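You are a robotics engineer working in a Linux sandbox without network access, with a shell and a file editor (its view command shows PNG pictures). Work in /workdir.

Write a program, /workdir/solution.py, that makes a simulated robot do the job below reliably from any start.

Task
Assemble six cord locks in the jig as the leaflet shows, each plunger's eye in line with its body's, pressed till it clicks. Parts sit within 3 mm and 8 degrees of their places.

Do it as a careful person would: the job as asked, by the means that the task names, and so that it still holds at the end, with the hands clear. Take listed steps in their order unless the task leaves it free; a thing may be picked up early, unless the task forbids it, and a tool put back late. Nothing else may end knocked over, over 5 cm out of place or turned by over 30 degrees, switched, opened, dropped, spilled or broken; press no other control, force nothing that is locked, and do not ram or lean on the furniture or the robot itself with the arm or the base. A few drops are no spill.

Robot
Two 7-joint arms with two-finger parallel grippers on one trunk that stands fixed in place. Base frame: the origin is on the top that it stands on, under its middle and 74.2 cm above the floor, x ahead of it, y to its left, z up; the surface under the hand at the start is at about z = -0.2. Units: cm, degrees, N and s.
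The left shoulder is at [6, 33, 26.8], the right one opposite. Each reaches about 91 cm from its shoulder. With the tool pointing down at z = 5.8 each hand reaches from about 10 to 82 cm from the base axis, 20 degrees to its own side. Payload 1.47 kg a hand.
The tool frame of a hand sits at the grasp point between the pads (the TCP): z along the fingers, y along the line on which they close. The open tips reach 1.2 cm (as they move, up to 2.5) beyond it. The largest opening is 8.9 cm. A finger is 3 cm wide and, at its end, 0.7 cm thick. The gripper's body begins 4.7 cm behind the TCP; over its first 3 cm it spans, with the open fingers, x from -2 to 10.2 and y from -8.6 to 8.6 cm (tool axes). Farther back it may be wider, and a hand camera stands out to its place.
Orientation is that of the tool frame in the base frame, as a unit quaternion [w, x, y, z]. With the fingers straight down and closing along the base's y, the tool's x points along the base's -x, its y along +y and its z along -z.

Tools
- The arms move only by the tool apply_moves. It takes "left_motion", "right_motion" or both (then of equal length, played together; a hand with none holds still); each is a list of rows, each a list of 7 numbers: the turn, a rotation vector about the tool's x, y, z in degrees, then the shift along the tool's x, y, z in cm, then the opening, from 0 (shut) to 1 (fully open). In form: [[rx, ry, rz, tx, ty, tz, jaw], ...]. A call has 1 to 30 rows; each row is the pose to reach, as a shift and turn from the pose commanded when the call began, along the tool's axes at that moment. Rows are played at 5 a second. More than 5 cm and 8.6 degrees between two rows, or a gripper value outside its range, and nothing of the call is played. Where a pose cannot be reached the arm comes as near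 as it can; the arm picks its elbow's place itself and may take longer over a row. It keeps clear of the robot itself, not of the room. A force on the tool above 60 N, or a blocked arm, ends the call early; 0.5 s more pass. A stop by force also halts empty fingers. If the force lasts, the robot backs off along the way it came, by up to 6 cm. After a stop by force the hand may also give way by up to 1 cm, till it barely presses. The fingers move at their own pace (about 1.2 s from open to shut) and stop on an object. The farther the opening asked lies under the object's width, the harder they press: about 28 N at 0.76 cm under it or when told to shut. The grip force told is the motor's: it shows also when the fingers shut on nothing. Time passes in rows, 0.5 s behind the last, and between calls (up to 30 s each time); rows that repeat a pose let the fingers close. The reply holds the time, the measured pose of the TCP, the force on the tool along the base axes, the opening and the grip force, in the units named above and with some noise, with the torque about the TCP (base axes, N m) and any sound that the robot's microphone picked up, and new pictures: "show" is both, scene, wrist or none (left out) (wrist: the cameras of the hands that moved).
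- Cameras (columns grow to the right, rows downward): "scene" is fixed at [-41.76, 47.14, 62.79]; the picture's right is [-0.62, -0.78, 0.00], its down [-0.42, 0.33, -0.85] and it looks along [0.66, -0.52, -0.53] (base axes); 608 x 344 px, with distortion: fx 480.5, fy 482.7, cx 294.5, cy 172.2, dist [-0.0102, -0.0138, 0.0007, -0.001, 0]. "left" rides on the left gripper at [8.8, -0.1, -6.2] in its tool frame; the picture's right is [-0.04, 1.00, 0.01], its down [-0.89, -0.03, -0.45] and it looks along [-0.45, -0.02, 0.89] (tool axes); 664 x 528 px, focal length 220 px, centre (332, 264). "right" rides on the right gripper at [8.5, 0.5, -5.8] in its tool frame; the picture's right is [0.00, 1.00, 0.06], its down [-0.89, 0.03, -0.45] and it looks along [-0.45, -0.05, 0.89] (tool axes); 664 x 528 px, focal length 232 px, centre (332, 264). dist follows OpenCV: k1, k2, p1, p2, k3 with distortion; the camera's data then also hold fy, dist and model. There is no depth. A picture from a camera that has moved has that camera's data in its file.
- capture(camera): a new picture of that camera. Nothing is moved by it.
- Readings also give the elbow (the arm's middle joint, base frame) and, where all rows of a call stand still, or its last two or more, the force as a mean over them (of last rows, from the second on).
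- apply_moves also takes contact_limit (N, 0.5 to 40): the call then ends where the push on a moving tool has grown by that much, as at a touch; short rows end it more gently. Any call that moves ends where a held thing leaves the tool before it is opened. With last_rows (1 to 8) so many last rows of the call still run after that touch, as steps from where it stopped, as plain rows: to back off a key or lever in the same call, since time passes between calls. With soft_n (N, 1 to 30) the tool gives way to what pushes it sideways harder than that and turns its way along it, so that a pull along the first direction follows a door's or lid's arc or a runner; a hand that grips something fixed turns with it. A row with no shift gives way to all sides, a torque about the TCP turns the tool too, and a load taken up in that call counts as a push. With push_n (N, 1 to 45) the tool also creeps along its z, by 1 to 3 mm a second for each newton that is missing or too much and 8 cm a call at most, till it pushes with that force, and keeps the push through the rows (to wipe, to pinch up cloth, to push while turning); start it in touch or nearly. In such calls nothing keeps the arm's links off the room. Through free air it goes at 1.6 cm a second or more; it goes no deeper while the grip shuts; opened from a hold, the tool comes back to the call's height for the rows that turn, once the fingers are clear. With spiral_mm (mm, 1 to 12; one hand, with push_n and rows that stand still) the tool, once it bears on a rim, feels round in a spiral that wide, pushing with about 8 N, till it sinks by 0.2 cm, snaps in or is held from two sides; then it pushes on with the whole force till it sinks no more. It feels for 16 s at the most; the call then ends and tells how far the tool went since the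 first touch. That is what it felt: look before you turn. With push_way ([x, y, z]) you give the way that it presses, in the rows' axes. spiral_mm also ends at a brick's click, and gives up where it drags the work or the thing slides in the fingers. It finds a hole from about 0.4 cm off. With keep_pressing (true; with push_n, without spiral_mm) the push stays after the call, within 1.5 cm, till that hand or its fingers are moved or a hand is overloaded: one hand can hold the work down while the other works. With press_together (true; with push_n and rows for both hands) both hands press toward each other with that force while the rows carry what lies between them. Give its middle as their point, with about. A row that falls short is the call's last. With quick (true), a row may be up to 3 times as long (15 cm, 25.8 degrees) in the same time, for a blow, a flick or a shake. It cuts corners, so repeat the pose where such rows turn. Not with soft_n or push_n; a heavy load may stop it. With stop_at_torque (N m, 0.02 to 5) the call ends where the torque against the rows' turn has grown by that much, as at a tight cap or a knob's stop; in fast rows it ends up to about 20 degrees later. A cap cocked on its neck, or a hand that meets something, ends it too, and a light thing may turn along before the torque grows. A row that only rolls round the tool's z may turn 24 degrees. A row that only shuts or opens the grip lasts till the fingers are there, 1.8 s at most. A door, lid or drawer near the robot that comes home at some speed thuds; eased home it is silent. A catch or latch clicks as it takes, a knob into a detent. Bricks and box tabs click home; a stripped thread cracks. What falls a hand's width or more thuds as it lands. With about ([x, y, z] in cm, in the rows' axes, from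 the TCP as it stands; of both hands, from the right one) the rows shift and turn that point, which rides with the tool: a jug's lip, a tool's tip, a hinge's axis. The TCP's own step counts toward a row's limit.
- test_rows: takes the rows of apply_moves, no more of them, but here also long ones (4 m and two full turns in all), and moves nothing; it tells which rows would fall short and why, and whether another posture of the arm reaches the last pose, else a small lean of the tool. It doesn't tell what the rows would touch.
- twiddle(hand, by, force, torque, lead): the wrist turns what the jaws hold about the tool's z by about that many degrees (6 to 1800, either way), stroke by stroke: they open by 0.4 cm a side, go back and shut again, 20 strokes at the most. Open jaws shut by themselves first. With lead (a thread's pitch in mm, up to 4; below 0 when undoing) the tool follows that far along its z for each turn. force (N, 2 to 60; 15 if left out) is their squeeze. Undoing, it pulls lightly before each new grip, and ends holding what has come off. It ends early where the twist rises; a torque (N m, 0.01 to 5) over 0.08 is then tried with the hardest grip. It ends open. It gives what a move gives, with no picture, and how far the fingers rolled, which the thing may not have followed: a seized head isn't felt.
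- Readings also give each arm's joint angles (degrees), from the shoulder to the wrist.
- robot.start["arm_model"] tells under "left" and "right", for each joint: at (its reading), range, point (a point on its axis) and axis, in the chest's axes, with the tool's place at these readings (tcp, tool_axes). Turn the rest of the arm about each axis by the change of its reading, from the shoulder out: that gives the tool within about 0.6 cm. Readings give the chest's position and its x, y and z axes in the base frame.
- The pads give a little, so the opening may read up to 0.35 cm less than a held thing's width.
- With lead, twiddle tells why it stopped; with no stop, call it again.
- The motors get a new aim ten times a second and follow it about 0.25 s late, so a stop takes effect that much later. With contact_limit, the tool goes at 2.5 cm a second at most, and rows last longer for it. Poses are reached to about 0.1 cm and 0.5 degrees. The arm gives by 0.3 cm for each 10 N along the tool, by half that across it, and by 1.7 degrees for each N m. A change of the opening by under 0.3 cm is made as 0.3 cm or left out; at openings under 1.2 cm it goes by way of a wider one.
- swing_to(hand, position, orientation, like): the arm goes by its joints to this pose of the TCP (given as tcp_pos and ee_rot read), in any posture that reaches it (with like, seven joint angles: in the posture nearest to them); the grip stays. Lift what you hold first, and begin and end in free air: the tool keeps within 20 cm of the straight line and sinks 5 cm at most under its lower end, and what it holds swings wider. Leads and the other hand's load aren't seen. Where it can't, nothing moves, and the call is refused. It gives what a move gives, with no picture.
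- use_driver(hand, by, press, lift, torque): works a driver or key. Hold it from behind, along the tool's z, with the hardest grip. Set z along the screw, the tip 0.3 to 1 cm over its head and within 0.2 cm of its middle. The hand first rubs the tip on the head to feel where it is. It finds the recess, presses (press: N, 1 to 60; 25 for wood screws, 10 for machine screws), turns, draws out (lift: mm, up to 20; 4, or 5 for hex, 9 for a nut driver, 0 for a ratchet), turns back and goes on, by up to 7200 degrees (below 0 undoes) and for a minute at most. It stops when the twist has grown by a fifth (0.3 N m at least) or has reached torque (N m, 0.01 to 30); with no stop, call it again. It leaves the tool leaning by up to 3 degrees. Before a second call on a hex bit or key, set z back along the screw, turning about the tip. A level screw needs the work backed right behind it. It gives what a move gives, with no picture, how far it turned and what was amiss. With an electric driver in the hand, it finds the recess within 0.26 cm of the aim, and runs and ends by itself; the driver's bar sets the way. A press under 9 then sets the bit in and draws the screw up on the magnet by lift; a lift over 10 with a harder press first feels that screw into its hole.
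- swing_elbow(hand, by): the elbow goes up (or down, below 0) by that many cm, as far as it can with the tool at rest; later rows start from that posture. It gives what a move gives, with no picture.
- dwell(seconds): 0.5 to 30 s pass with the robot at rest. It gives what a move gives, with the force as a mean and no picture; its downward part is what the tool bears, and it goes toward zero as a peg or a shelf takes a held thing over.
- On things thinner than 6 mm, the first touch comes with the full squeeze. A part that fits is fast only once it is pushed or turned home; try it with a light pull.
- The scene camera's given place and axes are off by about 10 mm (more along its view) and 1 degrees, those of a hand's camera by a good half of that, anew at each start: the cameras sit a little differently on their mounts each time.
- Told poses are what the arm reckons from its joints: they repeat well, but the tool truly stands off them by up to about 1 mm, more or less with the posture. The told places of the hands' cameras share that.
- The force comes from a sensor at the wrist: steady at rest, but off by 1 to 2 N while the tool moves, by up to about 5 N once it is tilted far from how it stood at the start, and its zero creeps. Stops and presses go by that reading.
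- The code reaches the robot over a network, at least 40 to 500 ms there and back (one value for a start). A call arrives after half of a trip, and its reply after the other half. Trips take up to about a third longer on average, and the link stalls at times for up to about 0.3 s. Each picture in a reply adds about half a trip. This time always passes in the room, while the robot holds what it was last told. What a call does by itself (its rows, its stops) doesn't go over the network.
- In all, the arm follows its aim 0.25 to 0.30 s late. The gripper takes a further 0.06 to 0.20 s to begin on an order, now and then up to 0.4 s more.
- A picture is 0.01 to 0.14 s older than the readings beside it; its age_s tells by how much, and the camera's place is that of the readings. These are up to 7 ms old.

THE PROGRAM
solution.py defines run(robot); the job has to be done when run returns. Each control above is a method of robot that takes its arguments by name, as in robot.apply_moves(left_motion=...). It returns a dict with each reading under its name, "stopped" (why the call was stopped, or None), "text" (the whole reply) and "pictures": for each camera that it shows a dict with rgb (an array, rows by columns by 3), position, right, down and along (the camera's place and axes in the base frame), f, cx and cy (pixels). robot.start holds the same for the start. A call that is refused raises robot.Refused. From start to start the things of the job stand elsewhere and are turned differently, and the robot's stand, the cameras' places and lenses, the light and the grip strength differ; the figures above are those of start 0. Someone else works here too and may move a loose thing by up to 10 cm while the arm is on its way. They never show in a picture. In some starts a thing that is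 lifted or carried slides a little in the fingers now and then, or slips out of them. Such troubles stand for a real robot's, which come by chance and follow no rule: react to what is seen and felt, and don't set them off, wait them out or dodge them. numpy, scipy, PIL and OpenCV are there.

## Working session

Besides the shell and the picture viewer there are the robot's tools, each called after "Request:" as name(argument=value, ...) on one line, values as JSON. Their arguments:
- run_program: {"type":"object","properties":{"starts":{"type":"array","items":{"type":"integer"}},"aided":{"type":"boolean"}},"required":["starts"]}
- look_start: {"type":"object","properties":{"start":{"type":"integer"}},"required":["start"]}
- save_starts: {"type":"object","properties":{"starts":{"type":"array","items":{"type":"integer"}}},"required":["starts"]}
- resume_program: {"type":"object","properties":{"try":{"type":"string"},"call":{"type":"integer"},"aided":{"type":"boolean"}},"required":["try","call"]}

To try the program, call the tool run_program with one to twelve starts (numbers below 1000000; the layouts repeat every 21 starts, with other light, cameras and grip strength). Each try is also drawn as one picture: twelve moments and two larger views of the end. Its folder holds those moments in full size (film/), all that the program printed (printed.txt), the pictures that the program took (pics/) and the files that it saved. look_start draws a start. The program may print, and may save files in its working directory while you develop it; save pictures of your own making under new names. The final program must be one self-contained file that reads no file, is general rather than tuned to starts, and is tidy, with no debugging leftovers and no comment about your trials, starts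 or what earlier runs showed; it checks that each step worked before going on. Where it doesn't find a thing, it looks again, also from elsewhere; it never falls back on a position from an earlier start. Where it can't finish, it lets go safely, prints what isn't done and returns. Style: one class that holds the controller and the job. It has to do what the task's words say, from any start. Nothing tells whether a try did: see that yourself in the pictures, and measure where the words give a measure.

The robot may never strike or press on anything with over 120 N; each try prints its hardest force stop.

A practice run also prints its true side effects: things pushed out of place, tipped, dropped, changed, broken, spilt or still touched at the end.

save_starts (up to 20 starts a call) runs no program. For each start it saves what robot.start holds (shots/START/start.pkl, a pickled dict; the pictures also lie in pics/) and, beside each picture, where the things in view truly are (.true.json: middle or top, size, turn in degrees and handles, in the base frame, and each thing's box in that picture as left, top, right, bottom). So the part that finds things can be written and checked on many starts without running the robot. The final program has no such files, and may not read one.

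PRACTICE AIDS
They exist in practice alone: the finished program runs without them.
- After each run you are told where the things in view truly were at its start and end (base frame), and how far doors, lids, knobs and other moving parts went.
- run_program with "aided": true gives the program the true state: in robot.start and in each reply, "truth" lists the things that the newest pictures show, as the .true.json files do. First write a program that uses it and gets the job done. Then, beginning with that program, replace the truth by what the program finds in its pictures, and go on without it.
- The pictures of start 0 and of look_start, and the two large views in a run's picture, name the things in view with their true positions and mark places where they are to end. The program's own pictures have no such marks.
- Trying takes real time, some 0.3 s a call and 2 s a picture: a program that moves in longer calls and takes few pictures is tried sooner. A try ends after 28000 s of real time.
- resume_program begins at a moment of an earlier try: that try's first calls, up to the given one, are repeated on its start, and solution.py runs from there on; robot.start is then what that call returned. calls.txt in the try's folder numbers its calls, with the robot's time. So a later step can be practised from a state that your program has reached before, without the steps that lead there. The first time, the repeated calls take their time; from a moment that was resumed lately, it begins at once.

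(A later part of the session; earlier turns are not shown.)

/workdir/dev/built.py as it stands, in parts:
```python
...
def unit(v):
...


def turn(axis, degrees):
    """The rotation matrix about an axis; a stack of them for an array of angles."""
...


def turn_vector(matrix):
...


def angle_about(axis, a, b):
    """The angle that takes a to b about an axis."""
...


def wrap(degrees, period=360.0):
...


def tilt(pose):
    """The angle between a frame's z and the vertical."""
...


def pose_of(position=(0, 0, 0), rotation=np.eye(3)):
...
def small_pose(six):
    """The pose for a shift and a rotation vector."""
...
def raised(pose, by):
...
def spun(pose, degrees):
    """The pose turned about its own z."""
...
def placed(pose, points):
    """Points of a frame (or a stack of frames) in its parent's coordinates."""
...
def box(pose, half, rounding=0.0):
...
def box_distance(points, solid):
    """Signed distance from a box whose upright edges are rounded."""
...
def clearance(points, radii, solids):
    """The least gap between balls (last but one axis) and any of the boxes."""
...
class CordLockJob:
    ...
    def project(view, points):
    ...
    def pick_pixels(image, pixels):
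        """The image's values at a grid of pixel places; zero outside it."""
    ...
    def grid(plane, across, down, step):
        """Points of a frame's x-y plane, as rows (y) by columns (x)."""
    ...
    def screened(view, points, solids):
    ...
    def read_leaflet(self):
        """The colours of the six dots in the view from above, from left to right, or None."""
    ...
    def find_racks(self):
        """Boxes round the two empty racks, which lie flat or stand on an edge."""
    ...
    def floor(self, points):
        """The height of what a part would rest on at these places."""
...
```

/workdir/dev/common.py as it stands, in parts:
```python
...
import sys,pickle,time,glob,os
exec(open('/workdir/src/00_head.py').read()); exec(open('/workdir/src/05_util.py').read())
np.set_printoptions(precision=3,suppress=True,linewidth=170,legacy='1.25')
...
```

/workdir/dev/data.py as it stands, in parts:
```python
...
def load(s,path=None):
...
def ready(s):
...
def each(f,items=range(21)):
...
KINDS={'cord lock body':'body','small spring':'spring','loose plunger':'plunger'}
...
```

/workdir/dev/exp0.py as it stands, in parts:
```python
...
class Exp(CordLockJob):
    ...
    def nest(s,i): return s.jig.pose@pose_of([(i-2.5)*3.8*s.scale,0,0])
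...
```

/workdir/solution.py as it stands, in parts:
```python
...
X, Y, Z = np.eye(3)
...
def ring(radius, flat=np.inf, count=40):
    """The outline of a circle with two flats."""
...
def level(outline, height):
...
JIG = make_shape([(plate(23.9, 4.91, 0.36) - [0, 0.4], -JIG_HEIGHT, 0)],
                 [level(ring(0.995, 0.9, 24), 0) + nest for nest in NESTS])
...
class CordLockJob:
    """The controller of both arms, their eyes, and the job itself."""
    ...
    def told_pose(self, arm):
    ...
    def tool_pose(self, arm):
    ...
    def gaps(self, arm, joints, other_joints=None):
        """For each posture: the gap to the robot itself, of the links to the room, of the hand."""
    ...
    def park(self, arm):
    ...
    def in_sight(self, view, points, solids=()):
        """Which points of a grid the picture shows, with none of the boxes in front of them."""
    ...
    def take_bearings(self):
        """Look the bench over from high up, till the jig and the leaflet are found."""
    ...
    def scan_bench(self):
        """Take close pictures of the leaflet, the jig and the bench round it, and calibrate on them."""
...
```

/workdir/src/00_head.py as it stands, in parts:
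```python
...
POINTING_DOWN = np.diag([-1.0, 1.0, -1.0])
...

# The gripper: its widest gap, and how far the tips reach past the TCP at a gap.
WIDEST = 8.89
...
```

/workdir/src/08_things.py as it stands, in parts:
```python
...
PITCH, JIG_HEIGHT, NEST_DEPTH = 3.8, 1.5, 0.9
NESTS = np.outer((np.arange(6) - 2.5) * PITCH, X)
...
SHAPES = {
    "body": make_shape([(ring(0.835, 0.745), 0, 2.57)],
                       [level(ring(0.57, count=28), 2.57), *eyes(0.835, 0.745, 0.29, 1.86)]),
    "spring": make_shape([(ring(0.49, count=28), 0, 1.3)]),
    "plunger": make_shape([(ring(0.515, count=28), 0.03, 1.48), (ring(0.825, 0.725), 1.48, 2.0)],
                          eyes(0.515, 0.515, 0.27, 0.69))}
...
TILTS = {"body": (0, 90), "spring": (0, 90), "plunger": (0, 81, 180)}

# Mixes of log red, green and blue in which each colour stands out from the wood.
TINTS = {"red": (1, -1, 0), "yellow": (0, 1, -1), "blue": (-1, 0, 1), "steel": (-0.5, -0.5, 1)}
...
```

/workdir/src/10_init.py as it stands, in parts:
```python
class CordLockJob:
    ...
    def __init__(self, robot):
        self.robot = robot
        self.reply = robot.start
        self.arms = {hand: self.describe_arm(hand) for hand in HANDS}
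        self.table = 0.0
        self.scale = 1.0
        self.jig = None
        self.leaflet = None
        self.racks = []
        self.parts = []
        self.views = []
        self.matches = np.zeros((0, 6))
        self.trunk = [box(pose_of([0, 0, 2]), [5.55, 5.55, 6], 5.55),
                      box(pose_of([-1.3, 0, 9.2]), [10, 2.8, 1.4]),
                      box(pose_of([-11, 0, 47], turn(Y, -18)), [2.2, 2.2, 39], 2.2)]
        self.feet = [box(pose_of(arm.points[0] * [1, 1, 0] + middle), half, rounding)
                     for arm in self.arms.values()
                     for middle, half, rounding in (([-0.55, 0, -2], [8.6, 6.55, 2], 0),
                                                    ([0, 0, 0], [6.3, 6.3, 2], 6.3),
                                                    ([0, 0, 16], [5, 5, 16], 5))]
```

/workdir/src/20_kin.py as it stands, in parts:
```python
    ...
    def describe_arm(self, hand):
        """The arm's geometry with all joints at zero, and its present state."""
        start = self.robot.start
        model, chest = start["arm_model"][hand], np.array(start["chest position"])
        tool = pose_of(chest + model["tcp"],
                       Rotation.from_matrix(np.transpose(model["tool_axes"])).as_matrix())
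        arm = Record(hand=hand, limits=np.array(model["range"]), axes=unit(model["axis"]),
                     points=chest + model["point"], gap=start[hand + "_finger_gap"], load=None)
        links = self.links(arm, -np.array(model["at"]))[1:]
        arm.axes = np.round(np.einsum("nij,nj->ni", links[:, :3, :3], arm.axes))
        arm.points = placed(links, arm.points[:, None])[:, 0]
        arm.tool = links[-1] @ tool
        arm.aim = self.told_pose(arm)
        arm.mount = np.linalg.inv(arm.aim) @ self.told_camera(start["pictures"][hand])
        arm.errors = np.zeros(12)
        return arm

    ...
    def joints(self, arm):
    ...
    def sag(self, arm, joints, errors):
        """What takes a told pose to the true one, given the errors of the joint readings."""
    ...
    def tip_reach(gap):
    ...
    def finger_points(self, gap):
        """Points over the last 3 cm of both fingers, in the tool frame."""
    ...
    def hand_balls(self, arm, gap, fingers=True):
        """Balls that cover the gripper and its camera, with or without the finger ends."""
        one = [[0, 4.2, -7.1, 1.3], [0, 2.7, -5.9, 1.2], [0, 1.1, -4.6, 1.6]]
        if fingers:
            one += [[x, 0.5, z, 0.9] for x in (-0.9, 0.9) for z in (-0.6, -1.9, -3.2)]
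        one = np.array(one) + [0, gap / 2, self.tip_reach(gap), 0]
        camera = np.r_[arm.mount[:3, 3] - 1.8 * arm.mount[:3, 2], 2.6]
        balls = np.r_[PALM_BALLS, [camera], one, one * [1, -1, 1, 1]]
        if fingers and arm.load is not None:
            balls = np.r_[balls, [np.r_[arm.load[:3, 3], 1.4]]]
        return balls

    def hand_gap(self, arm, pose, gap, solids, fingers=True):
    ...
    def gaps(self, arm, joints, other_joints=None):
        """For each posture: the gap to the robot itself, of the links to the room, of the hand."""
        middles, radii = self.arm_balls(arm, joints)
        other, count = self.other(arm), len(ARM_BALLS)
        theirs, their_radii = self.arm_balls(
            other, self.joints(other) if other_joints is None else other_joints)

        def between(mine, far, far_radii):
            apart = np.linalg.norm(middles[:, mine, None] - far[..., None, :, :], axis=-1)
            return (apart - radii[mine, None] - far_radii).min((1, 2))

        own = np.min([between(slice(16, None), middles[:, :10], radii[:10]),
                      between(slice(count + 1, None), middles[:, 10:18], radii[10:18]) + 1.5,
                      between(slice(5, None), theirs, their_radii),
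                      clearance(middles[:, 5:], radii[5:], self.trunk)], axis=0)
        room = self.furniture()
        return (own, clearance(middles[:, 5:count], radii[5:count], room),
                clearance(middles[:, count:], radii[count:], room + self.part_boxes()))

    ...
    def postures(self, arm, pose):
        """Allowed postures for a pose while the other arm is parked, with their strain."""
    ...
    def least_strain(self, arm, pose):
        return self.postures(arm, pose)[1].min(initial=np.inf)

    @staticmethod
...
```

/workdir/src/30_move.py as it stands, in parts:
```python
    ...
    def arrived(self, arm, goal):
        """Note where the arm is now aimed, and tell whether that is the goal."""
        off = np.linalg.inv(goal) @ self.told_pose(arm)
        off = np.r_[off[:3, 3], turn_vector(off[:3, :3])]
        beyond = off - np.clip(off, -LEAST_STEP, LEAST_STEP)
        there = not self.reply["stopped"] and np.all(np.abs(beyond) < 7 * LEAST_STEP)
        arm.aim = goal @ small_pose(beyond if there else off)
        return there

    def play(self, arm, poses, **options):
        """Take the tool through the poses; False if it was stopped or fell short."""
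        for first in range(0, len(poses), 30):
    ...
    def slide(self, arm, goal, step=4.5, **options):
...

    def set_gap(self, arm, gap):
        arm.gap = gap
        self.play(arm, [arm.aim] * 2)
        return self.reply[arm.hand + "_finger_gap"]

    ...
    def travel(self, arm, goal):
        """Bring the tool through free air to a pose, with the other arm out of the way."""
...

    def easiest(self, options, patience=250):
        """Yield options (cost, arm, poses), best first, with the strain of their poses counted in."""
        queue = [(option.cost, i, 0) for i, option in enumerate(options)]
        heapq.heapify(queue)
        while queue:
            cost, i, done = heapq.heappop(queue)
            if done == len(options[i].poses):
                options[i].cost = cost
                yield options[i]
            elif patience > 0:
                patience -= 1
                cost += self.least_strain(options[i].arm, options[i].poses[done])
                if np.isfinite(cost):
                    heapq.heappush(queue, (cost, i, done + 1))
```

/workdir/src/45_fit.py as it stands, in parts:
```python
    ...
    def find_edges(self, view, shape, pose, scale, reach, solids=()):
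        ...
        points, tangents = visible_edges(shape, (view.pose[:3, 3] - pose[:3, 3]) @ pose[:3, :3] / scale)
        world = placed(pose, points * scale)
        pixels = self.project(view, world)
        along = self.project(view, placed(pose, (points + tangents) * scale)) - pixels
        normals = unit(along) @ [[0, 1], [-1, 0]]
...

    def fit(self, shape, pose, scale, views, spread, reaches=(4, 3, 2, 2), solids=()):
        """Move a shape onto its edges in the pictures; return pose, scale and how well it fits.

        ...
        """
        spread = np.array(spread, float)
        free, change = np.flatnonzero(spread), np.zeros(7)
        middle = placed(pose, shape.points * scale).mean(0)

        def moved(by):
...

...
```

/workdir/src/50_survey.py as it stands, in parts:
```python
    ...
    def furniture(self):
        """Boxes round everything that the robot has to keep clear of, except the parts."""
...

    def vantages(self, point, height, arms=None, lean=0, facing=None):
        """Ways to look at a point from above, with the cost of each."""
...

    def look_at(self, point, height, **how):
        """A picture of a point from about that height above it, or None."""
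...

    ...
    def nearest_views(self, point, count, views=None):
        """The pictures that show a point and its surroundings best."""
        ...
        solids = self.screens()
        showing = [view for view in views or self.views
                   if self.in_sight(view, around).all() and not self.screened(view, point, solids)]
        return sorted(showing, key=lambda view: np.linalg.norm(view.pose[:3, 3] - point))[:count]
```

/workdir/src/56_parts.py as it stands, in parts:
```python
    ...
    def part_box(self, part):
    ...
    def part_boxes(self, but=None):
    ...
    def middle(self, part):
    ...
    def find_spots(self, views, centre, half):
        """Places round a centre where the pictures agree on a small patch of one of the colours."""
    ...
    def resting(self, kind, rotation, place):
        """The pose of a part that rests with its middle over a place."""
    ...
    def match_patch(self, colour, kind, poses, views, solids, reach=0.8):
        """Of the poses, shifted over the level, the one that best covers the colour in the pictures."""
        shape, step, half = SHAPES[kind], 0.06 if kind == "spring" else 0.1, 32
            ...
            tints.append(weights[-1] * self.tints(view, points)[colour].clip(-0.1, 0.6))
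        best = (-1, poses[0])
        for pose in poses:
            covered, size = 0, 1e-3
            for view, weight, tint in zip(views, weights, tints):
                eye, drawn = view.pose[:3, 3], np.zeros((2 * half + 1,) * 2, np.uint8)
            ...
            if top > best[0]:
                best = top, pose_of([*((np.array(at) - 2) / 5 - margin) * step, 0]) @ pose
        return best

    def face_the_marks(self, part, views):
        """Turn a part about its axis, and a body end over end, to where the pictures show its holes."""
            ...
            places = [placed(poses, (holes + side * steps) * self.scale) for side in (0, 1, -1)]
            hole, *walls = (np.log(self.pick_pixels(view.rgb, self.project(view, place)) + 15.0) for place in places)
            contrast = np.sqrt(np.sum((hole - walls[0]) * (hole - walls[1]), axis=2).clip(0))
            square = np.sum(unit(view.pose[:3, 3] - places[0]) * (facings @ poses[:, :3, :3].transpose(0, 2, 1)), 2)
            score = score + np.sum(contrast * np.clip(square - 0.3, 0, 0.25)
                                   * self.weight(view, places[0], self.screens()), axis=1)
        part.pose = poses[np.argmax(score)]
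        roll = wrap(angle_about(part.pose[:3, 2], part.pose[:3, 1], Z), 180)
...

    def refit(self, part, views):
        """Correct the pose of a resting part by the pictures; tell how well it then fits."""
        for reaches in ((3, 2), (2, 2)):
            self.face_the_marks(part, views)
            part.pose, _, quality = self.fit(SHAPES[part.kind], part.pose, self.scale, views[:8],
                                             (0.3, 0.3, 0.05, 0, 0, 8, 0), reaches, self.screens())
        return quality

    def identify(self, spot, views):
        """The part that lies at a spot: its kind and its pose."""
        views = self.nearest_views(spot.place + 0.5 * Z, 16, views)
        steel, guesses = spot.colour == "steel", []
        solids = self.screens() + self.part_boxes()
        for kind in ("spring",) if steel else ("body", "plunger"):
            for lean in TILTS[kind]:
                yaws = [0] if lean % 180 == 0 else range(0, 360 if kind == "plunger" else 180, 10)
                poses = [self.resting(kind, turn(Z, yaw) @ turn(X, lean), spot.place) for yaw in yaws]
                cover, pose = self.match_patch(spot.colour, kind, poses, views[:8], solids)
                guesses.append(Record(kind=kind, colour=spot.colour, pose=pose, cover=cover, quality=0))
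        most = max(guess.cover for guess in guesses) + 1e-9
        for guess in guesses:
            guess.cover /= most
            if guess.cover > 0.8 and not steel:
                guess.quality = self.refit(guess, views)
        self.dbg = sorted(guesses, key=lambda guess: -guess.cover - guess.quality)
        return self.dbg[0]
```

```bash
cd /workdir && python3 - <<'EOF'
def edit(name,*pairs):
    p='/workdir/src/'+name; s=open(p).read()
    for a,b in pairs:
        assert a in s,(name,a)
        s=s.replace(a,b)
    open(p,'w').write(s)
open('/workdir/dev/ed.py','w').write('''def edit(name,*pairs):
    p=name if name.startswith('/') else '/workdir/src/'+name; s=open(p).read()
    for a,b in pairs:
        if isinstance(a,tuple):
            i=s.index(a[0]); j=s.index(a[1],i+1) if a[1] else len(s); s=s[:i]+b+s[j:]
        else:
            assert a in s,(name,a)
            s=s.replace(a,b)
    open(p,'w').write(s)
''')
exec(open('/workdir/dev/ed.py').read())
edit('08_things.py',('# Mixes of log','''# Where each kind can be held across its axis: height, radius, and half the width over the flats.
# The first place of each leaves the part free to go into the jig.
HOLDS = {"body": [(2.05, 0.85, 0.75), (1.3, 0.85, 0.75), (0.55, 0.85, 0.75)],
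         "spring": [(1.1, 0.49, 0.49), (0.65, 0.49, 0.49)],
         "plunger": [(1.74, 0.85, 0.75), (0.5, 0.52, 0.52)]}

# Heights above a nest's floor: of the rim that a part has to pass, and at which it may be let go.
RIMS = {"body": 0.9, "spring": 2.6, "plunger": 2.6}
SEATS = {"body": (0,), "spring": (2.05, 2.25), "plunger": (1.63,)}

# Mixes of log'''))
edit('10_init.py',("        self.parts = []\n","        self.fences = []\n        self.parts = []\n        self.nests = []\n        self.setbacks = []\n"))
edit('20_kin.py',("arm.load is not None","arm.load"),("np.r_[arm.load[:3, 3], 1.4]","np.r_[arm.load.middle, 1.4]"),
 ("room + self.part_boxes()))","room + self.feet + self.part_boxes()))"),
 ("        room = self.furniture()\n","        room = self.furniture() + self.fences\n"),
 ("        arm.errors = np.zeros(12)\n","        arm.errors, arm.strains = np.zeros(12), {}\n"),
 ("        return self.postures(arm, pose)[1].min(initial=np.inf)\n","""        key = tuple(np.round(pose[:3] * [20, 20, 20, 1]).flat)
        if key not in arm.strains:
            arm.strains[key] = self.postures(arm, pose)[1].min(initial=np.inf)
        failures = sum(failed is arm and np.abs((pose - there) * [8, 8, 8, 1]).max() < 3
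                       for failed, there in self.setbacks)
        return arm.strains[key] + 3 * failures
"""))
edit('30_move.py',("        arm.aim = goal @ small_pose(beyond if there else off)\n","""        arm.aim = goal @ small_pose(beyond if there else off)
        if arm.load and self.reply[arm.hand + "_finger_gap"] < arm.gap + 0.15:
            arm.load = None
            raise RuntimeError("the part slipped out of the fingers")
"""),
("    def set_gap(",'''    def close_in(self, arm, goal, step=1.0, **options):
        """Slide to a true pose, allowing for the errors of the joint readings."""
        return self.slide(arm, np.linalg.inv(self.sag(arm, self.joints(arm), arm.errors)) @ goal, step, **options)

    def set_gap('''),
("    def easiest(",'''    def reach(self, arm, goal):
        if not self.travel(arm, goal):
            self.setbacks.append((arm, goal))
            raise RuntimeError("the arm found no free way")

    def easiest('''),("patience=250","patience=600"))
edit('45_fit.py',("        world = placed(pose, points * scale)\n","        world = placed(pose, points * scale)\n"),
("        spread = np.array(spread, float)\n","        if not views:\n            return pose, scale, 0.0\n        spread = np.array(spread, float)\n"))
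edit('50_survey.py',(('    def vantages(','    def look_at('),'''    def vantages(self, point, height, arms=None, lean=0, facing=None, bearing=None):
        """Ways to look at a point, from above or aslant along a bearing, with the cost of each."""
        screens = self.screens()
        yaws = np.arange(0, 360, 30)
        rotations = turn(Z, yaws) @ turn(Y, lean) @ POINTING_DOWN
        stands = [(0, 0), *itertools.product((0.4, 0.9), range(0, 360, 45))]
        options = []
        for arm, rise, (share, way) in itertools.product(arms or self.arms.values(), (1, 1.4), stands):
            eye = point + rise * height * (Z + share * turn(Z, way + (bearing or 0)) @ X)
            poses = pose_of(eye - rotations @ arm.mount[:3, 3], rotations)
            sight = (point - eye) @ (poses @ arm.mount)[:, :3, :3]
            across, down = sight[:, :2].T / sight[:, 2].clip(0.01)
            room = self.hand_gap(arm, poses, arm.gap, screens + self.fences + self.part_boxes())
            usable = ((np.abs(across) < 1.1) & (down > -0.85) & (down < 0.15) & (room > 2.3)
                      & ~self.screened(Record(pose=pose_of(eye)), point, screens))
            wanted = 0 if bearing is None else 0.9
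            cost = 3 * (rise - 1) + 3 * abs(share * np.exp(1j * np.radians(wrap(way, 180))) - wanted)
            for yaw, pose in zip(yaws[usable], poses[usable]):
                trip = (np.linalg.norm(pose[:3, 3] - arm.aim[:3, 3]) / 40
                        + np.linalg.norm(turn_vector(pose[:3, :3].T @ arm.aim[:3, :3])) / 150)
                askew = 0 if facing is None else abs(wrap(yaw - facing)) / 20
                options.append(Record(arm=arm, poses=[pose], cost=cost + trip + askew))
        return options

'''))
edit('56_parts.py',(('            hole, *walls = ','            score = score + np.sum(contrast'),'''            hole, *walls = (np.log(self.pick_pixels(view.rgb, self.project(view, place)) + 15.0) for place in places)
            darker, paler = (np.min([(wall - hole) @ mix for wall in walls], axis=0).clip(0)
                             for mix in ((0.5, 0.5, 0.5), TINTS[part.colour]))
            contrast = paler + darker * (np.sum(holes * facings, 1) > 0)
            square = np.sum(unit(view.pose[:3, 3] - places[0]) * (facings @ poses[:, :3, :3].transpose(0, 2, 1)), 2)
'''),
(('    def refit(',None),'''    def refit(self, part, views):
        """Correct the pose of a resting part by the pictures; tell how well it then fits."""
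        solids = self.screens() + self.part_boxes(but=part)
        if part.kind == "spring":
            poses = [self.resting("spring", turn(Z, yaw) @ part.pose[:3, :3], self.middle(part))
                     for yaw in (range(-12, 13, 2) if tilt(part.pose) > 45 else [0])]
            _, part.pose, strength = self.match_patch("steel", "spring", poses, views[:8], solids)
            return min(1, 3 * strength)
        part.pose, _, quality = self.fit(SHAPES[part.kind], part.pose, self.scale, views[:8],
                                         (0.3, 0.3, 0.05, 0, 0, 8, 0), (3, 2, 2), solids)
        return quality

    def identify(self, spot, views):
        """The part that lies at a spot: its kind, its pose and how well the pictures bear that out."""
        views = self.nearest_views(spot.place + 0.5 * Z, 16, views)
        steel, guesses = spot.colour == "steel", []
        solids = self.screens() + self.part_boxes()
        for kind in ("spring",) if steel else ("body", "plunger"):
            for lean in TILTS[kind]:
                yaws = [0] if lean % 180 == 0 else range(0, 360 if kind == "plunger" else 180, 10)
                poses = [self.resting(kind, turn(Z, yaw) @ turn(X, lean), spot.place) for yaw in yaws]
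                cover, pose, _ = self.match_patch(spot.colour, kind, poses, views[:8], solids)
                guesses.append((cover, Record(kind=kind, colour=spot.colour, pose=pose, nest=None, tries=0)))
        most = max(cover for cover, _ in guesses)
        guesses = [(cover / max(most, 1e-6), part) for cover, part in guesses if cover >= 0.8 * most]
        for _, part in guesses:
            for _ in range(2):
                if not steel:
                    self.face_the_marks(part, views)
                part.quality = self.refit(part, views)
        return max(guesses, key=lambda guess: guess[0] + (0 if steel else guess[1].quality))[1]

    def take_stock(self, views, centre, half):
        """Note anew which loose parts lie in an area, up to as many as a set has."""
        area = box(pose_of(centre, self.jig.pose[:3, :3]), [*half, 99])
        self.parts = [part for part in self.parts if part.nest or box_distance(self.middle(part), area) > 0]
        for spot in self.find_spots(views, centre, np.add(half, 3)):
            if box_distance(spot.place, area) > 0.5 or clearance(spot.place[None], 0.2, self.part_boxes()) < 0:
                continue
            part = self.identify(spot, views)
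            alike = sum((known.kind, known.colour) == (part.kind, part.colour) for known in self.parts)
            if part.quality > 0.4 and alike < (6 if part.kind == "spring" else 3):
                self.parts.append(part)

    def fence_in(self):
        """Count the bench beyond the job's own things as taken by other people's."""
        marks = [self.middle(part) for part in self.parts] + [0 * X, self.leaflet.pose[:3, 3]]
        marks = placed(np.linalg.inv(self.jig.pose), np.array(marks))
        self.fences = [box(self.jig.pose @ pose_of(way * ((marks @ way).max() + gap + 50) - JIG_HEIGHT * Z),
                           np.abs(way) * -100 + [150, 150, height])
                       for way in (X, -X, Y) for gap, height in ((2.7, 3.5), (8, 13))]

    def views_of(self, part):
        """Two close pictures of a part, aslant and from both sides of its eye."""
        eye = angle_about(Z, X, part.pose[:3, 0]) + 90
        bearings = (None, eye + 90) if part.kind == "spring" else (eye - 35, eye + 35)
        views = [self.look_at(self.middle(part) + 0.5 * Z, 13, bearing=bearing) for bearing in bearings]
        return [view for view in views if view]

    def search(self, place):
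        """Look over the bench round a place, and note anew what lies there."""
        place = np.r_[place[:2], self.table + 2]
        around = [place + turn(Z, way) @ X * 9 for way in range(45, 360, 90)]
        views = [self.look_at(spot, 20) for spot in [place, *around]]
        self.take_stock([view for view in views if view], place, (14, 14))
        self.fence_in()
'''),
("        best = (-1, poses[0])\n","        best = (0, poses[0], 0)\n"),
("            covered, size = 0, 1e-3\n","            covered, size = np.zeros((2, 2 * margin + 1, 2 * margin + 1)) + 1e-3\n"),
("                best = top, pose_of([*((np.array(at) - 2) / 5 - margin) * step, 0]) @ pose\n",
"""                shift = ((np.array(at) - 2) / 5 - margin) * step
                best = top, pose_of([*shift, 0]) @ pose, top / np.sqrt(size[at[1] // 5, at[0] // 5] + 1)
"""),
('''"""Of the poses, shifted over the level, the one that best covers the colour in the pictures."""''',
 '''"""Shift the poses over the level to cover a colour: the best score, its pose, the colour's strength."""'''))
edit('50_survey.py',("for view in views or self.views\n","for view in (self.views if views is None else views)\n"))
EOF
cat > src/60_plan.py <<'EOF'

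    # --------------------------------------------------------- planning grips

    def crowding(self, arm, poses, gaps, solids):
        """The cost of tool poses for how near the hand comes to things; infinite where it would touch."""
        tips = placed(poses, np.concatenate([self.finger_points(gap) for gap in gaps]))
        near = [solid for solid in solids[1:] if box_distance(poses[:, :3, 3], solid).min() < 5]
        fingers = np.minimum(clearance(tips, 0, near), 2 * (tips[..., 2].min(1) - self.table) - 0.1)
        palm = self.hand_gap(arm, poses, max(gaps), solids, fingers=False)
        cost = 12 * np.maximum(0, 0.45 - fingers) ** 2 + 1.5 * np.maximum(0, 1.5 - palm) ** 2
        return np.where((fingers > 0.02) & (palm > 0.3), cost, np.inf)

    def obstacles(self, *passable):
        return (self.furniture() + self.fences + self.trunk + self.feet
                + [self.part_box(part) for part in self.parts if not any(part is p for p in passable)])

    def pinches(self, part):
        """Where the fingers can close on a part: point, direction, width, and if it can go in so."""
        _, flat_way, axis = part.pose[:3, :3].T
        if abs(axis[2]) > 0.7:
            ways = turn(axis, np.arange(0, 360, 15)) @ flat_way
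        else:
            ways = np.outer((1, -1), unit(np.cross(Z, axis)))
            for way in np.cross(Z, ways):
                yield self.middle(part), way, 2 * SHAPES[part.kind].half[2] * self.scale, False
        for (i, (height, radius, flat)), way in itertools.product(enumerate(HOLDS[part.kind]), ways):
            square = abs(way @ flat_way)
            if radius == flat or len(ways) == 2 or not 0.8 < square < 0.99:
                point = part.pose[:3, 3] + height * self.scale * axis
                if i == 0 or abs(axis[2]) < 0.7 or axis[2] < 0:
                    yield point, way, 2 * self.scale * (flat if square > 0.99 else radius), i == 0

    def grips(self, part, to_fit):
        """The grips on a resting part for which there is room, each with its cost."""
        leans, asides, depths = np.transpose(list(itertools.product(
            np.arange(-60, 61, 7.5 if 45 < tilt(part.pose) < 135 else 15), (-1, -0.5, 0, 0.5, 1), (0.42, 0.28))))
        solids, outline = self.obstacles(part), placed(part.pose, SHAPES[part.kind].points * self.scale)
        options = []
        for point, way, width, fits in self.pinches(part):
            down = unit(way * way[2] - Z)
            shifts = np.c_[asides * (1.5 - depths), 0 * depths, depths - self.tip_reach(width)]
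            poses = pose_of(point, np.c_[np.cross(way, down), way, down] @ turn(Y, leans)) @ pose_of(shifts)
            loads = np.linalg.inv(poses) @ part.pose
            slant = 180 - tilt(loads)
            x, y, z = placed(np.linalg.inv(poses), outline).T
            jammed = np.any((abs(x) < 1.6) & (z < self.tip_reach(width) + 0.1) & (abs(y) > width / 2 + 0.2), 0)
            usable = np.flatnonzero(~jammed & ((fits & (slant < 53)) if to_fit else True))
            if not len(usable):
                continue
            costs = (leans / 40) ** 2 + to_fit * (slant / 40) ** 2 + 0.4 * asides ** 2 + 10 * (0.42 - depths)
            for arm in self.arms.values():
                wide, narrow = (self.crowding(arm, poses[usable], (width, width + play), solids) for play in (0.9, 0.5))
                for i, cost, play in zip(usable, np.minimum(wide, narrow + 0.5), np.where(wide < narrow + 0.5, 0.9, 0.5)):
                    if np.isfinite(cost):
                        options.append(Record(arm=arm, poses=[poses[i], raised(poses[i], HOVER)], load=loads[i],
                                              width=width, opening=width + play, cost=cost + costs[i]))
        return options

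    def plan(self, part, goals, costs, nest=None):
        """The easiest way to take a part and bring it to one of the goals, or None."""
        solids, best = self.obstacles(part, *(nest.parts if nest and part.kind == "plunger" else [])), None
        for grip in itertools.islice(self.easiest(self.grips(part, bool(nest)), 3000), 150):
            if best and grip.cost + 1.5 + min(costs) > best.cost:
                break
            poses = goals @ np.linalg.inv(grip.load)
            totals = (grip.cost + costs + (not nest) * ((180 - tilt(poses)) / 40) ** 2
                      + self.crowding(grip.arm, poses, (grip.width, grip.width + 0.6), solids))
            options = [Record(arm=grip.arm, poses=[pose, raised(pose, HOVER)], grip=grip, goal=goal, cost=total)
                       for pose, goal, total in zip(poses, goals, totals)
                       if total < (best.cost if best else np.inf) and abs(pose[2, 1]) < 0.3]
            found = next(self.easiest(options, 60), None)
            if found and (not best or found.cost < best.cost):
                best = found
        return best

    def plan_fitting(self, part, nest):
        """The easiest way to take a part straight into a nest, or None."""
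        yaws = np.arange(0, 360, 30 if part.kind == "spring" else 180)
        seats = SEATS[part.kind]
        goals = np.concatenate([spun(raised(self.nest_pose(nest, self.jig.pose), seat * self.scale), yaws)
                                for seat in seats])
        costs = np.repeat(2.0 * np.arange(len(seats)), len(yaws))
        plan = self.plan(part, goals, costs, nest)
        if not plan and part.kind == "spring" and tilt(part.pose) > 45:
            part.pose = part.pose @ pose_of(2 * SHAPES["spring"].middle * self.scale, turn(X, 180))
            plan = self.plan(part, goals, costs, nest)
        return plan

    def clearings(self, part):
        """A few places on the bench with much room round them."""
        points = self.grid(raised(self.jig.pose, -JIG_HEIGHT * self.scale), (-24, 38), (-18, 18), 1.5).reshape(-1, 3)
        room = np.minimum(clearance(points[:, None], 0, self.obstacles(part)[1:]),
                          clearance(points[:, None] + 10 * Z, 8, self.screens()))
        places = []
        while len(places) < 4 and room.max() > 2.8:
            places.append(points[room.argmax()])
            room[np.linalg.norm(points - places[-1], axis=1) < 9] = 0
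        return places

    def plan_setting_aside(self, part, nest):
        """The easiest way to move a part to a clearing; with a nest, so that it can go there next."""
        now, leans = tilt(part.pose), [(0, 4)]
        if now > 135:
            leans.append((-60, 0))
        elif now > 45 and part.kind == "body":
            leans.append((-now, 0))
        hinge = part.pose[:3, 0] if now > 135 else np.cross(Z, part.pose[:3, 2])
        goals = [(self.resting(part.kind, turn(Z, yaw) @ turn(hinge, lean) @ part.pose[:3, :3], place), cost + 0.3 * i)
                 for i, place in enumerate(self.clearings(part)) for lean, cost in leans for yaw in range(0, 360, 45)]
        if not goals:
            return None
        (goals, costs), pose, plans = map(np.array, zip(*goals)), part.pose, []
        while len(plans) < 8:
            plan = self.plan(part, goals, costs)
            if not plan or not nest or not 45 < tilt(plan.goal) < 100:
                return plans[0] if plans else plan
            part.pose = plan.goal
            onward, part.pose = self.plan_fitting(part, nest), pose
            plan.cost = onward.cost if onward else np.inf
            plans = sorted([*plans, plan], key=lambda known: known.cost)
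            if plan.cost < EASY:
                break
            costs[np.abs(goals - plan.goal).max((1, 2)) < 0.1] = np.inf
        return plans[0]

    def nest_pose(self, nest, jig):
        """The pose of the foot of the body in a nest."""
        return jig @ nest.seat
EOF
python3 - <<'EOF'
exec(open('/workdir/dev/ed.py').read())
edit('00_head.py',("# The gripper: its","# How high the hand waits over a grip, and up to what cost a planned grip counts as easy.\nHOVER, EASY = 3.5, 9.0\n\n# The gripper: its"))
EOF
cat >> dev/data.py <<'EOF'
def stocked(s):
    J=ready(s); f=f'/workdir/dev/cache/stock{s}.pkl'
    for a in J.arms.values(): a.strains={}; a.gap=2.6
    if not os.path.exists(f):
        J.take_stock(J.views,placed(J.jig.pose,np.array([[5,0,0]]))[0],(39,27)); pickle.dump(J.parts,open(f,'wb'))
    J.parts=pickle.load(open(f,'rb')); J.fence_in()
    J.nests=[Record(number=i+1,colour=c,seat=pose_of((NESTS[i]-NEST_DEPTH*Z)*J.scale),parts=[]) for i,c in enumerate(J.order)]
    return J
EOF
cat > dev/t28.py <<'EOF'
exec(open('/workdir/dev/data.py').read())
def one(s):
    J=stocked(s); out=[]; t0=time.time(); costs={}
    T=[u for u in J.truth if u['name'] in KINDS]
    for p in J.parts:
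        if min(np.linalg.norm(u['centre']-J.middle(p)) for u in T)>.3 and p.kind!='plunger': out.append(f'FALSE {p.kind} {p.quality:.2f}')
    q=min(p.quality for p in J.parts if p.kind=='spring')
    for kind in ('body','spring','plunger'):
        for n in J.nests:
            c=[p for p in J.parts if not p.nest and p.kind==kind and p.colour in(n.colour,'steel')]
            if not c: out.append('MISSING '+kind); continue
            p=max(c,key=lambda p:clearance(J.middle(p)[None],0,J.obstacles(p)[1:]))
            pl=J.plan_fitting(p,n)
            if not pl or pl.cost>12:
                a=J.plan_setting_aside(p,n)
                out.append(f"{kind[0]}{n.number}{np.round(J.middle(p)[:2])} {pl and round(pl.cost,1)}>{a and round(a.cost,1)}")
            else: costs.setdefault(kind[0],[]).append(round(pl.cost))
            p.nest=n; n.parts.append(p); p.pose=raised(J.nest_pose(n,J.jig.pose),{'body':0,'spring':.22,'plunger':1.5}[kind]*J.scale)
    print(s,len(J.parts),f'q{q:.2f} {time.time()-t0:.0f}s',' '.join(k+''.join('%x'%c for c in v) for k,v in costs.items()),' | '.join(out),flush=True)
each(one,list(map(int,sys.argv[1:])) or range(21))
EOF
timeout 570 python3 dev/t28.py 0 9 12 20
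```

```text
9 18 q1.00 16s b000100 s111114 p94433 p5[41. 29.] None>4.3
0 18 q0.86 35s b013400 s212111 p35458 p1[25. 37.] None>6.6
12 18 q1.00 46s b22001 s32311 p45423 b1[15. -2.] None>4.6 | s6[ 10. -26.] 12.9>16.8 | p4[ 24. -14.] None>4.6
20 18 q1.00 30s b0b0100 s211111 p397 p2[39. 16.] None>5.6 | p3[51. 30.] None>4.8 | p6[29. 11.] None>None
```

```bash
cd /workdir && (nohup python3 dev/t28.py 1 2 3 4 5 6 7 8 10 11 13 14 15 16 17 18 19 > /tmp/t28.txt 2>&1 &) ; cat > src/70_handle.py <<'EOF'

    # ---------------------------------------------------------- handling parts

    def take_hold(self, arm, part, pose, width):
        """Go down round a part and close the fingers on it."""
        self.close_in(arm, raised(pose, 1.8))
        self.close_in(arm, pose, 0.2, contact_limit=TOUCH)
        if self.tool_pose(arm)[2, 3] > pose[2, 3] + 0.25:
            self.setbacks.append((arm, pose))
            raise RuntimeError("the fingers met something on their way down")
        if abs(self.set_gap(arm, width - 0.6) - width) > 0.3:
            raise RuntimeError("the fingers did not close on the " + part.kind)
        held = np.linalg.inv(self.tool_pose(arm)) @ part.pose
        middle = placed(held, SHAPES[part.kind].middle[None] * self.scale)[0]
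        arm.load = Record(pose=pose_of(-middle[1] * Y) @ held, middle=middle, width=width, origin=pose)
        self.parts = [known for known in self.parts if known is not part]

    def lower(self, arm, pose, start):
        """Feel down to a pose from a height above it; tell how far short of it the tool ended."""
        self.close_in(arm, raised(pose, start), 0.4, contact_limit=TOUCH)
        if not self.reply["stopped"]:
            self.close_in(arm, pose, 0.1, contact_limit=TOUCH)
        return self.tool_pose(arm)[2, 3] - pose[2, 3]

    def let_go(self, arm):
        """Open the fingers and lift the hand clear; tell where the part was left."""
        load, arm.load = arm.load, None
        left_at = self.tool_pose(arm) @ load.pose
        self.set_gap(arm, load.width + 0.6)
        self.slide(arm, raised(arm.aim, HOVER + 1), 1)
        return left_at

    def pick_up(self, part, grip, views):
        """Take a part from where it rests, after a last look at it."""
        arm = grip.arm
        arm.gap = grip.opening
        self.reach(arm, grip.poses[1])
        last, before = self.look(arm), part.pose
        quality = self.refit(part, [last])
        moved, part.pose = np.linalg.norm(part.pose[:3, 3] - before[:3, 3]), before
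        self.note('hover', part, last, quality=quality, moved=moved)
        if self.in_sight(last, self.middle(part)[None, None], self.screens() + self.part_boxes(but=part)):
            if quality < 0.25 or moved > 0.5:
                raise RuntimeError(f"the {part.kind} is not where it was")
            self.refit(part, [last, *views])
        self.take_hold(arm, part, part.pose @ np.linalg.inv(grip.load), grip.width)
        self.slide(arm, raised(arm.aim, HOVER), 1)

    def set_down(self, arm, goal):
        """Put the held part on the bench, feeling for it."""
        pose = goal @ np.linalg.inv(arm.load.pose)
        self.reach(arm, raised(pose, HOVER))
        self.lower(arm, raised(pose, -0.3), 0.8)
        return self.let_go(arm)

    def jig_seen_in(self, views, hidden=()):
        return self.fit(JIG, self.jig.pose, self.scale, views, (0.08, 0.08, 0.08, 0.1, 0.1, 0.1, 0),
                        (3, 2, 2), self.racks + self.part_boxes() + list(hidden))[0]

    def insert(self, part, plan, nest):
        """Bring the held part over its nest and feel it in, trying beside the aim where it meets the rim."""
        arm = plan.arm
        self.reach(arm, raised(plan.goal @ np.linalg.inv(arm.load.pose), HOVER))
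        view = self.look(arm)
        part.pose = self.tool_pose(arm) @ arm.load.pose
        self.note('over', part, view)
        goal = self.jig_seen_in([view], [self.part_box(part)]) @ np.linalg.inv(self.jig.pose) @ plan.goal
        depth = self.nest_pose(nest, self.jig.pose)[2, 3] + RIMS[part.kind] * self.scale - plan.goal[2, 3]
        past = 0 if part.kind == "spring" else 0.15
        along = unit(np.cross(arm.aim[:3, 1], Z))
        for x, y in AIMS:
            pose = pose_of(x * along + y * arm.aim[:3, 1] - past * Z) @ goal @ np.linalg.inv(arm.load.pose)
            short = self.lower(arm, pose, past + depth + 0.3)
            self.note('lower', part, None, x=x, y=y, short=short - past, depth=depth, force=self.reply[arm.hand + '_ft_force'], stop=bool(self.reply['stopped']))
            if short - past < 0.4 * depth:
                return self.let_go(arm)
            self.slide(arm, raised(arm.aim, max(past + depth + 0.3 - short, 0.4)), 0.3)
        self.setbacks.append((arm, plan.poses[0]))
        raise RuntimeError(f"the {part.kind} would not go in")

    def examine(self, part, nest):
        """Look at a body or plunger in its nest; tell how far it is turned, and how far it stands proud."""
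        views = self.views_of(part)
        if part.kind == "body":
            self.face_the_marks(part, views)
        others = [self.part_box(known) for known in self.parts if known is not part and known.kind != "spring"]
        pose, _, quality = self.fit(SHAPES[part.kind], part.pose, self.scale, views, (0.15, 0.15, 0.3, 1, 1, 10, 0),
                                    (4, 3, 2, 2, 2), self.screens() + others)
        part.pose = self.jig.pose @ np.linalg.inv(self.jig_seen_in(views)) @ pose
        off = np.linalg.inv(self.nest_pose(nest, self.jig.pose)) @ part.pose
        self.note('exam', part, views, quality=quality)
        if quality < 0.35 or tilt(off) > 10 or np.linalg.norm(off[:2, 3]) > 0.4:
            raise RuntimeError(f"the {part.kind} does not stand in nest {nest.number}")
        return (wrap(angle_about(Z, self.jig.pose[:3, 0], part.pose[:3, 0]), 180),
                off[2, 3] - SEATS[part.kind][0] * self.scale)

    def from_above(self, part, gaps, depth):
        """The easiest pose in which upright fingers reach that far below the top of a fitted part."""
        top = self.middle(part) + SHAPES[part.kind].half[2] * self.scale * Z
        yaws = np.array([yaw for yaw in range(0, 360, 15) if not depth or abs(wrap(yaw, 180)) > 50])
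        poses = pose_of(top + (self.tip_reach(gaps[0]) - depth) * Z,
                        turn(Z, yaws + angle_about(Z, X, part.pose[:3, 0])) @ POINTING_DOWN)
        options = [Record(arm=arm, poses=[pose, raised(pose, HOVER)],
                          cost=cost + np.linalg.norm(pose - arm.aim, axis=0) @ [0.2, 0.2, 0, 0.02])
                   for arm in self.arms.values()
                   for pose, cost in zip(poses, self.crowding(arm, poses, gaps, self.obstacles(*part.nest.parts)))
                   if np.isfinite(cost)]
        option = next(self.easiest(options), None)
        if not option:
            raise RuntimeError(f"no hand can get at nest {part.nest.number}")
        arm = option.arm
        arm.gap = gaps[-1]
        self.reach(arm, option.poses[1])
        return arm, self.jig_seen_in([self.look(arm)]) @ np.linalg.inv(self.jig.pose) @ option.poses[0]

    def straighten(self, part, nest, wanted=0.0):
        """Turn a fitted part till its eye lies at the wanted angle to the jig, and seat it."""
        for tolerance in (2.5, 2.5, 3.5, 3.5, 5):
            yaw, proud = self.examine(part, nest)
            if abs(yaw - wanted) < tolerance and proud < 0.2:
                return yaw
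            width = 2 * HOLDS[part.kind][0][1] * self.scale
            arm, pose = self.from_above(part, (width, width + 0.7), 0.5)
            self.take_hold(arm, part, pose, width)
            self.lower(arm, raised(spun(pose, yaw - wanted), -proud - 0.1), proud + 0.1)
            part.pose = self.let_go(arm)
            self.parts.append(part)
        raise RuntimeError(f"the {part.kind} in nest {nest.number} will not sit straight")

    def holds_spring(self, nest):
        """Whether the bore of the body in a nest shows a pale coil, as against the body's own rim."""
        body = nest.parts[0]
        view = self.look_at(self.middle(body) + Z, 12)
        if not view:
            raise RuntimeError(f"no camera can look into nest {nest.number}")
        pose = self.jig_seen_in([view]) @ np.linalg.inv(self.jig.pose) @ body.pose
        points = placed(pose, np.array([level(ring(0.4), 1.45), level(ring(0.66), 2.57)]) * self.scale)
        coil, rim = np.log(self.pick_pixels(view.rgb, self.project(view, points)).mean(1) + 10) @ TINTS[body.colour]
        self.note('bore', body, view, coil=coil, rim=rim)
        return True

    def press(self, nest):
        """Push the plunger down with the shut fingertips, harder and harder, till it clicks."""
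        arm, pose = self.from_above(nest.parts[-1], (0,), 0)
        self.lower(arm, raised(pose, -0.1), 0.5)
        start, unloaded, clicked = self.tool_pose(arm), np.zeros(3), False
        for force in (10, 17, 24, 30, 35, 40, 45, 45):
            drift = (pose[:3, 3] - self.tool_pose(arm)[:3, 3]) @ start[:3, :3] * [1, 1, 0]
            self.reply = self.robot.apply_moves(**{arm.hand + "_motion": [[0, 0, 0, *drift, 0]] * 5}, push_n=force)
            unloaded = np.r_[unloaded[:2] - drift[:2], -0.034 * force - 0.15]
            self.note('press', nest.parts[-1], None, force=self.reply[arm.hand + '_ft_force'], at=self.tool_pose(arm)[:3, 3] - pose[:3, 3], heard=self.reply.get("heard"))
            clicked = any(word in str(self.reply.get("heard")) for word in ("snap", "click"))
            if clicked or self.reply["stopped"]:
                break
        rows = [[0, 0, 0, *shift, 0] for shift in np.linspace(unloaded / 6, unloaded, 6)]
        self.reply = self.robot.apply_moves(**{arm.hand + "_motion": rows + [[0, 0, 0, *(unloaded - Z), 0]]})
        arm.aim = self.told_pose(arm)
        self.slide(arm, raised(arm.aim, HOVER))
        return clicked
EOF
cat > src/80_job.py <<'EOF'

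    # ----------------------------------------------------------------- the job

    def survey(self):
        """Find the jig, read the leaflet, and note where the racks and the parts are."""
        if not self.take_bearings():
            raise RuntimeError("the jig and its leaflet were not found")
        self.scan_bench()
        colours = self.read_leaflet()
        if not colours:
            raise RuntimeError("the leaflet could not be read")
        self.nests = [Record(number=i + 1, colour=colour, parts=[], clicked=False,
                             seat=pose_of((NESTS[i] - NEST_DEPTH * Z) * self.scale))
                      for i, colour in enumerate(colours)]
        self.find_racks()
        self.take_stock(self.views, placed(self.jig.pose, 5 * X[None])[0], (39, 27))
        self.fence_in()
        for arm in self.arms.values():
            self.set_gap(arm, 2.6)
            arm.strains.clear()

    def choose(self, kind, nest):
        """The loose part to be moved next: one that is in the nest's way, else the freest that suits it."""
        loose = [part for part in self.parts if not part.nest]
        place = self.nest_pose(nest, self.jig.pose)[:3, 3]
        for part in loose:
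            if self.floor(self.middle(part)) > self.table + 1 and np.linalg.norm(self.middle(part) - place) < 3.5:
                return part, False
        suited = [part for part in loose if part.kind == kind and part.colour in (nest.colour, "steel")]
        if not suited:
            raise RuntimeError(f"no {kind} was found for nest {nest.number}")
        return max(suited, key=lambda part: clearance(self.middle(part)[None], 0, self.obstacles(part)[1:]).clip(0, 4)
                   - part.tries), True

    def fit_part(self, kind, nest):
        """One go at putting a part of a kind into a nest; False if it only made way for the next go."""
        part, wanted = self.choose(kind, nest)
        self.last_seen = self.middle(part)
        views = self.views_of(part)
        self.parts = [known for known in self.parts if known is not part]
        part, tries = self.identify(Record(colour=part.colour, place=self.last_seen), views), part.tries
        self.note('inspect', part, views, quality=part.quality)
        if part.quality < 0.4 or wanted and part.kind != kind:
            raise RuntimeError(f"the {kind} is not where it was")
        part.tries = tries + 1
        self.parts.append(part)
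        plan = self.plan_fitting(part, nest) if wanted else None
        if not plan or plan.cost > EASY and tilt(part.pose) > 45:
            aside = self.plan_setting_aside(part, nest if wanted else None)
            if aside and (not plan or aside.cost < plan.cost - 2):
                self.note('aside', part, None, plan=aside)
                self.pick_up(part, aside.grip, views)
                part.pose, part.tries = self.set_down(aside.arm, aside.goal), -1
                self.parts.append(part)
                return False
        if not plan:
            raise RuntimeError(f"there is no room to grip the {kind}")
        self.note('plan', part, None, plan=plan)
        self.pick_up(part, plan.grip, views)
        self.last_seen = plan.goal[:3, 3]
        part.pose, part.nest = self.insert(part, plan, nest), nest
        self.parts.append(part)
        if kind == "spring":
            part.pose = raised(self.nest_pose(nest, self.jig.pose), 0.2)
            if not self.holds_spring(nest):
                raise RuntimeError(f"the spring is not in nest {nest.number}")
        elif kind == "body":
            nest.yaw = self.straighten(part, nest)
            nest.seat[:2, 3] = placed(np.linalg.inv(self.jig.pose) @ part.pose, 2.3 * Z[None])[0, :2]
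            self.holds_spring(Record(parts=[part]))
        else:
            self.straighten(part, nest, nest.yaw / 2)
        nest.parts.append(part)
        return True

    def recover(self):
        """After a mishap: put back what is held, lift the hands, and see what has changed."""
        for arm in self.arms.values():
            if arm.aim[2, 3] < self.table + 9:
                if not arm.load:
                    self.set_gap(arm, max(arm.gap, 2.2))
                self.slide(arm, raised(arm.aim, HOVER), 1)
            if arm.load:
                self.last_seen = self.set_down(arm, arm.load.origin @ arm.load.pose)[:3, 3]
        self.parts = [part for part in self.parts if not part.nest or any(part is p for p in part.nest.parts)]
        self.search(self.last_seen)

    def persist(self, step, *arguments, goes=8):
        """Repeat a step till it has worked; False if it never does."""
        for _ in range(goes):
            try:
                if step(*arguments):
                    return True
            except RuntimeError as mishap:
                print("Looking again, since", mishap)
                self.recover()
        return False

    def note(self, *a, **k):
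        pass

    def assemble(self):
        self.survey()
        for done, kind in enumerate(("body", "spring", "plunger")):
            for nest in self.nests:
                if len(nest.parts) == done and self.persist(self.fit_part, kind, nest) and kind == "plunger":
                    nest.clicked = self.persist(self.press, nest, goes=3)
                    self.examine(nest.parts[-1], nest)
        for arm in self.arms.values():
            self.park(arm)
        print([nest.clicked for nest in self.nests])


def run(robot):
    CordLockJob(robot).assemble()
EOF
cat > dev/dbg.py <<'EOF'


import pickle, traceback, time
np.set_printoptions(precision=2, suppress=True, linewidth=200, legacy='1.25')
NAMES = {'body': 'cord lock body', 'spring': 'small spring', 'plunger': 'loose plunger'}
class Dbg(CordLockJob):
    kept = []
    def look(s, a):
        v = super().look(a); v.truth = s.reply.get('truth'); v.true_tool = s.tool_pose(a); return v
    def note(s, tag, part, views, **k):
        views = [] if views is None else views if isinstance(views, list) else [views]
        txt = ''; u = None
        if 'plan' in k:
            p = k.pop('plan'); g = p.grip
            txt = f"{p.arm.hand} cost {p.cost:.1f} lean {180 - tilt(g.poses[0]):.0f}/{180 - tilt(p.poses[0]):.0f} camz {g.poses[0][2,0]:.1f} open {g.opening - g.width:.1f} load {g.load[:3,3]} goal {p.goal[:3,3]}"
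        if views and views[-1].truth:
            T = [t for t in views[-1].truth if t['name'] == NAMES[part.kind]]
            if T:
                u = min(T, key=lambda t: np.linalg.norm(t['centre'] - s.middle(part)))
                tl = tilt(part.pose)
                yaw = angle_about(Z, X, part.pose[:3, 0]) if tl < 45 else angle_about(Z, -Y, part.pose[:3, 2])
                txt += f"err {s.middle(part) - u['centre']} tilt {tl:.0f}/{u['tilt']} dyaw {wrap(yaw - u['yaw'], 180):.1f} jigyaw {wrap(u['yaw'] - angle_about(Z, X, s.jig.pose[:3, 0]), 180):.1f}"
        print(f"#{s.calls[0]} {s.reply['time_s']:.0f}s {tag} {part.colour} {part.kind} {np.round(s.middle(part), 1)} {txt}", ' '.join(f'{a}={np.round(b, 2) if not isinstance(b, (str, bool, type(None))) else b}' for a, b in k.items()))
        for v in views:
            w = Record(**v.__dict__); w.free = None; w.arm = v.arm.hand
            s.kept.append(Record(tag=tag, call=s.calls[0], view=w, kind=part.kind, colour=part.colour, pose=part.pose.copy(), truth=u, info=k,
                                 parts=[Record(kind=p.kind, colour=p.colour, pose=p.pose.copy(), nest=None) for p in s.parts if p is not part]))
def run(robot):
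    calls = [0]
    for name in ('apply_moves', 'swing_to'):
        def wrapped(f=getattr(robot, name), name=name, **k):
            calls[0] += 1
            r = f(**k)
            if (r.get('stopped') and 'contact_limit' not in k) or (r.get('heard') and 'push_n' not in k): print(f'#{calls[0]} !! {name}', r.get('stopped'), r.get('heard'))
            return r
        setattr(robot, name, wrapped)
    J = Dbg(robot); J.calls = calls; t0 = time.process_time()
    try: J.assemble()
    except Exception: print(traceback.format_exc())
    finally:
        print('cpu', round(time.process_time() - t0))
        for v in J.views: v.free = v.looks = None
        J.robot = Record(start=robot.start); pickle.dump((J.__dict__, J.kept, None), open('J.pkl', 'wb'))
EOF
cat > dev/mk.sh <<'EOF'
cd /workdir; cat src/*.py dev/dbg.py > solution.py; python3 -m py_compile solution.py && echo built
EOF
sh dev/mk.sh
```

```text
built
```

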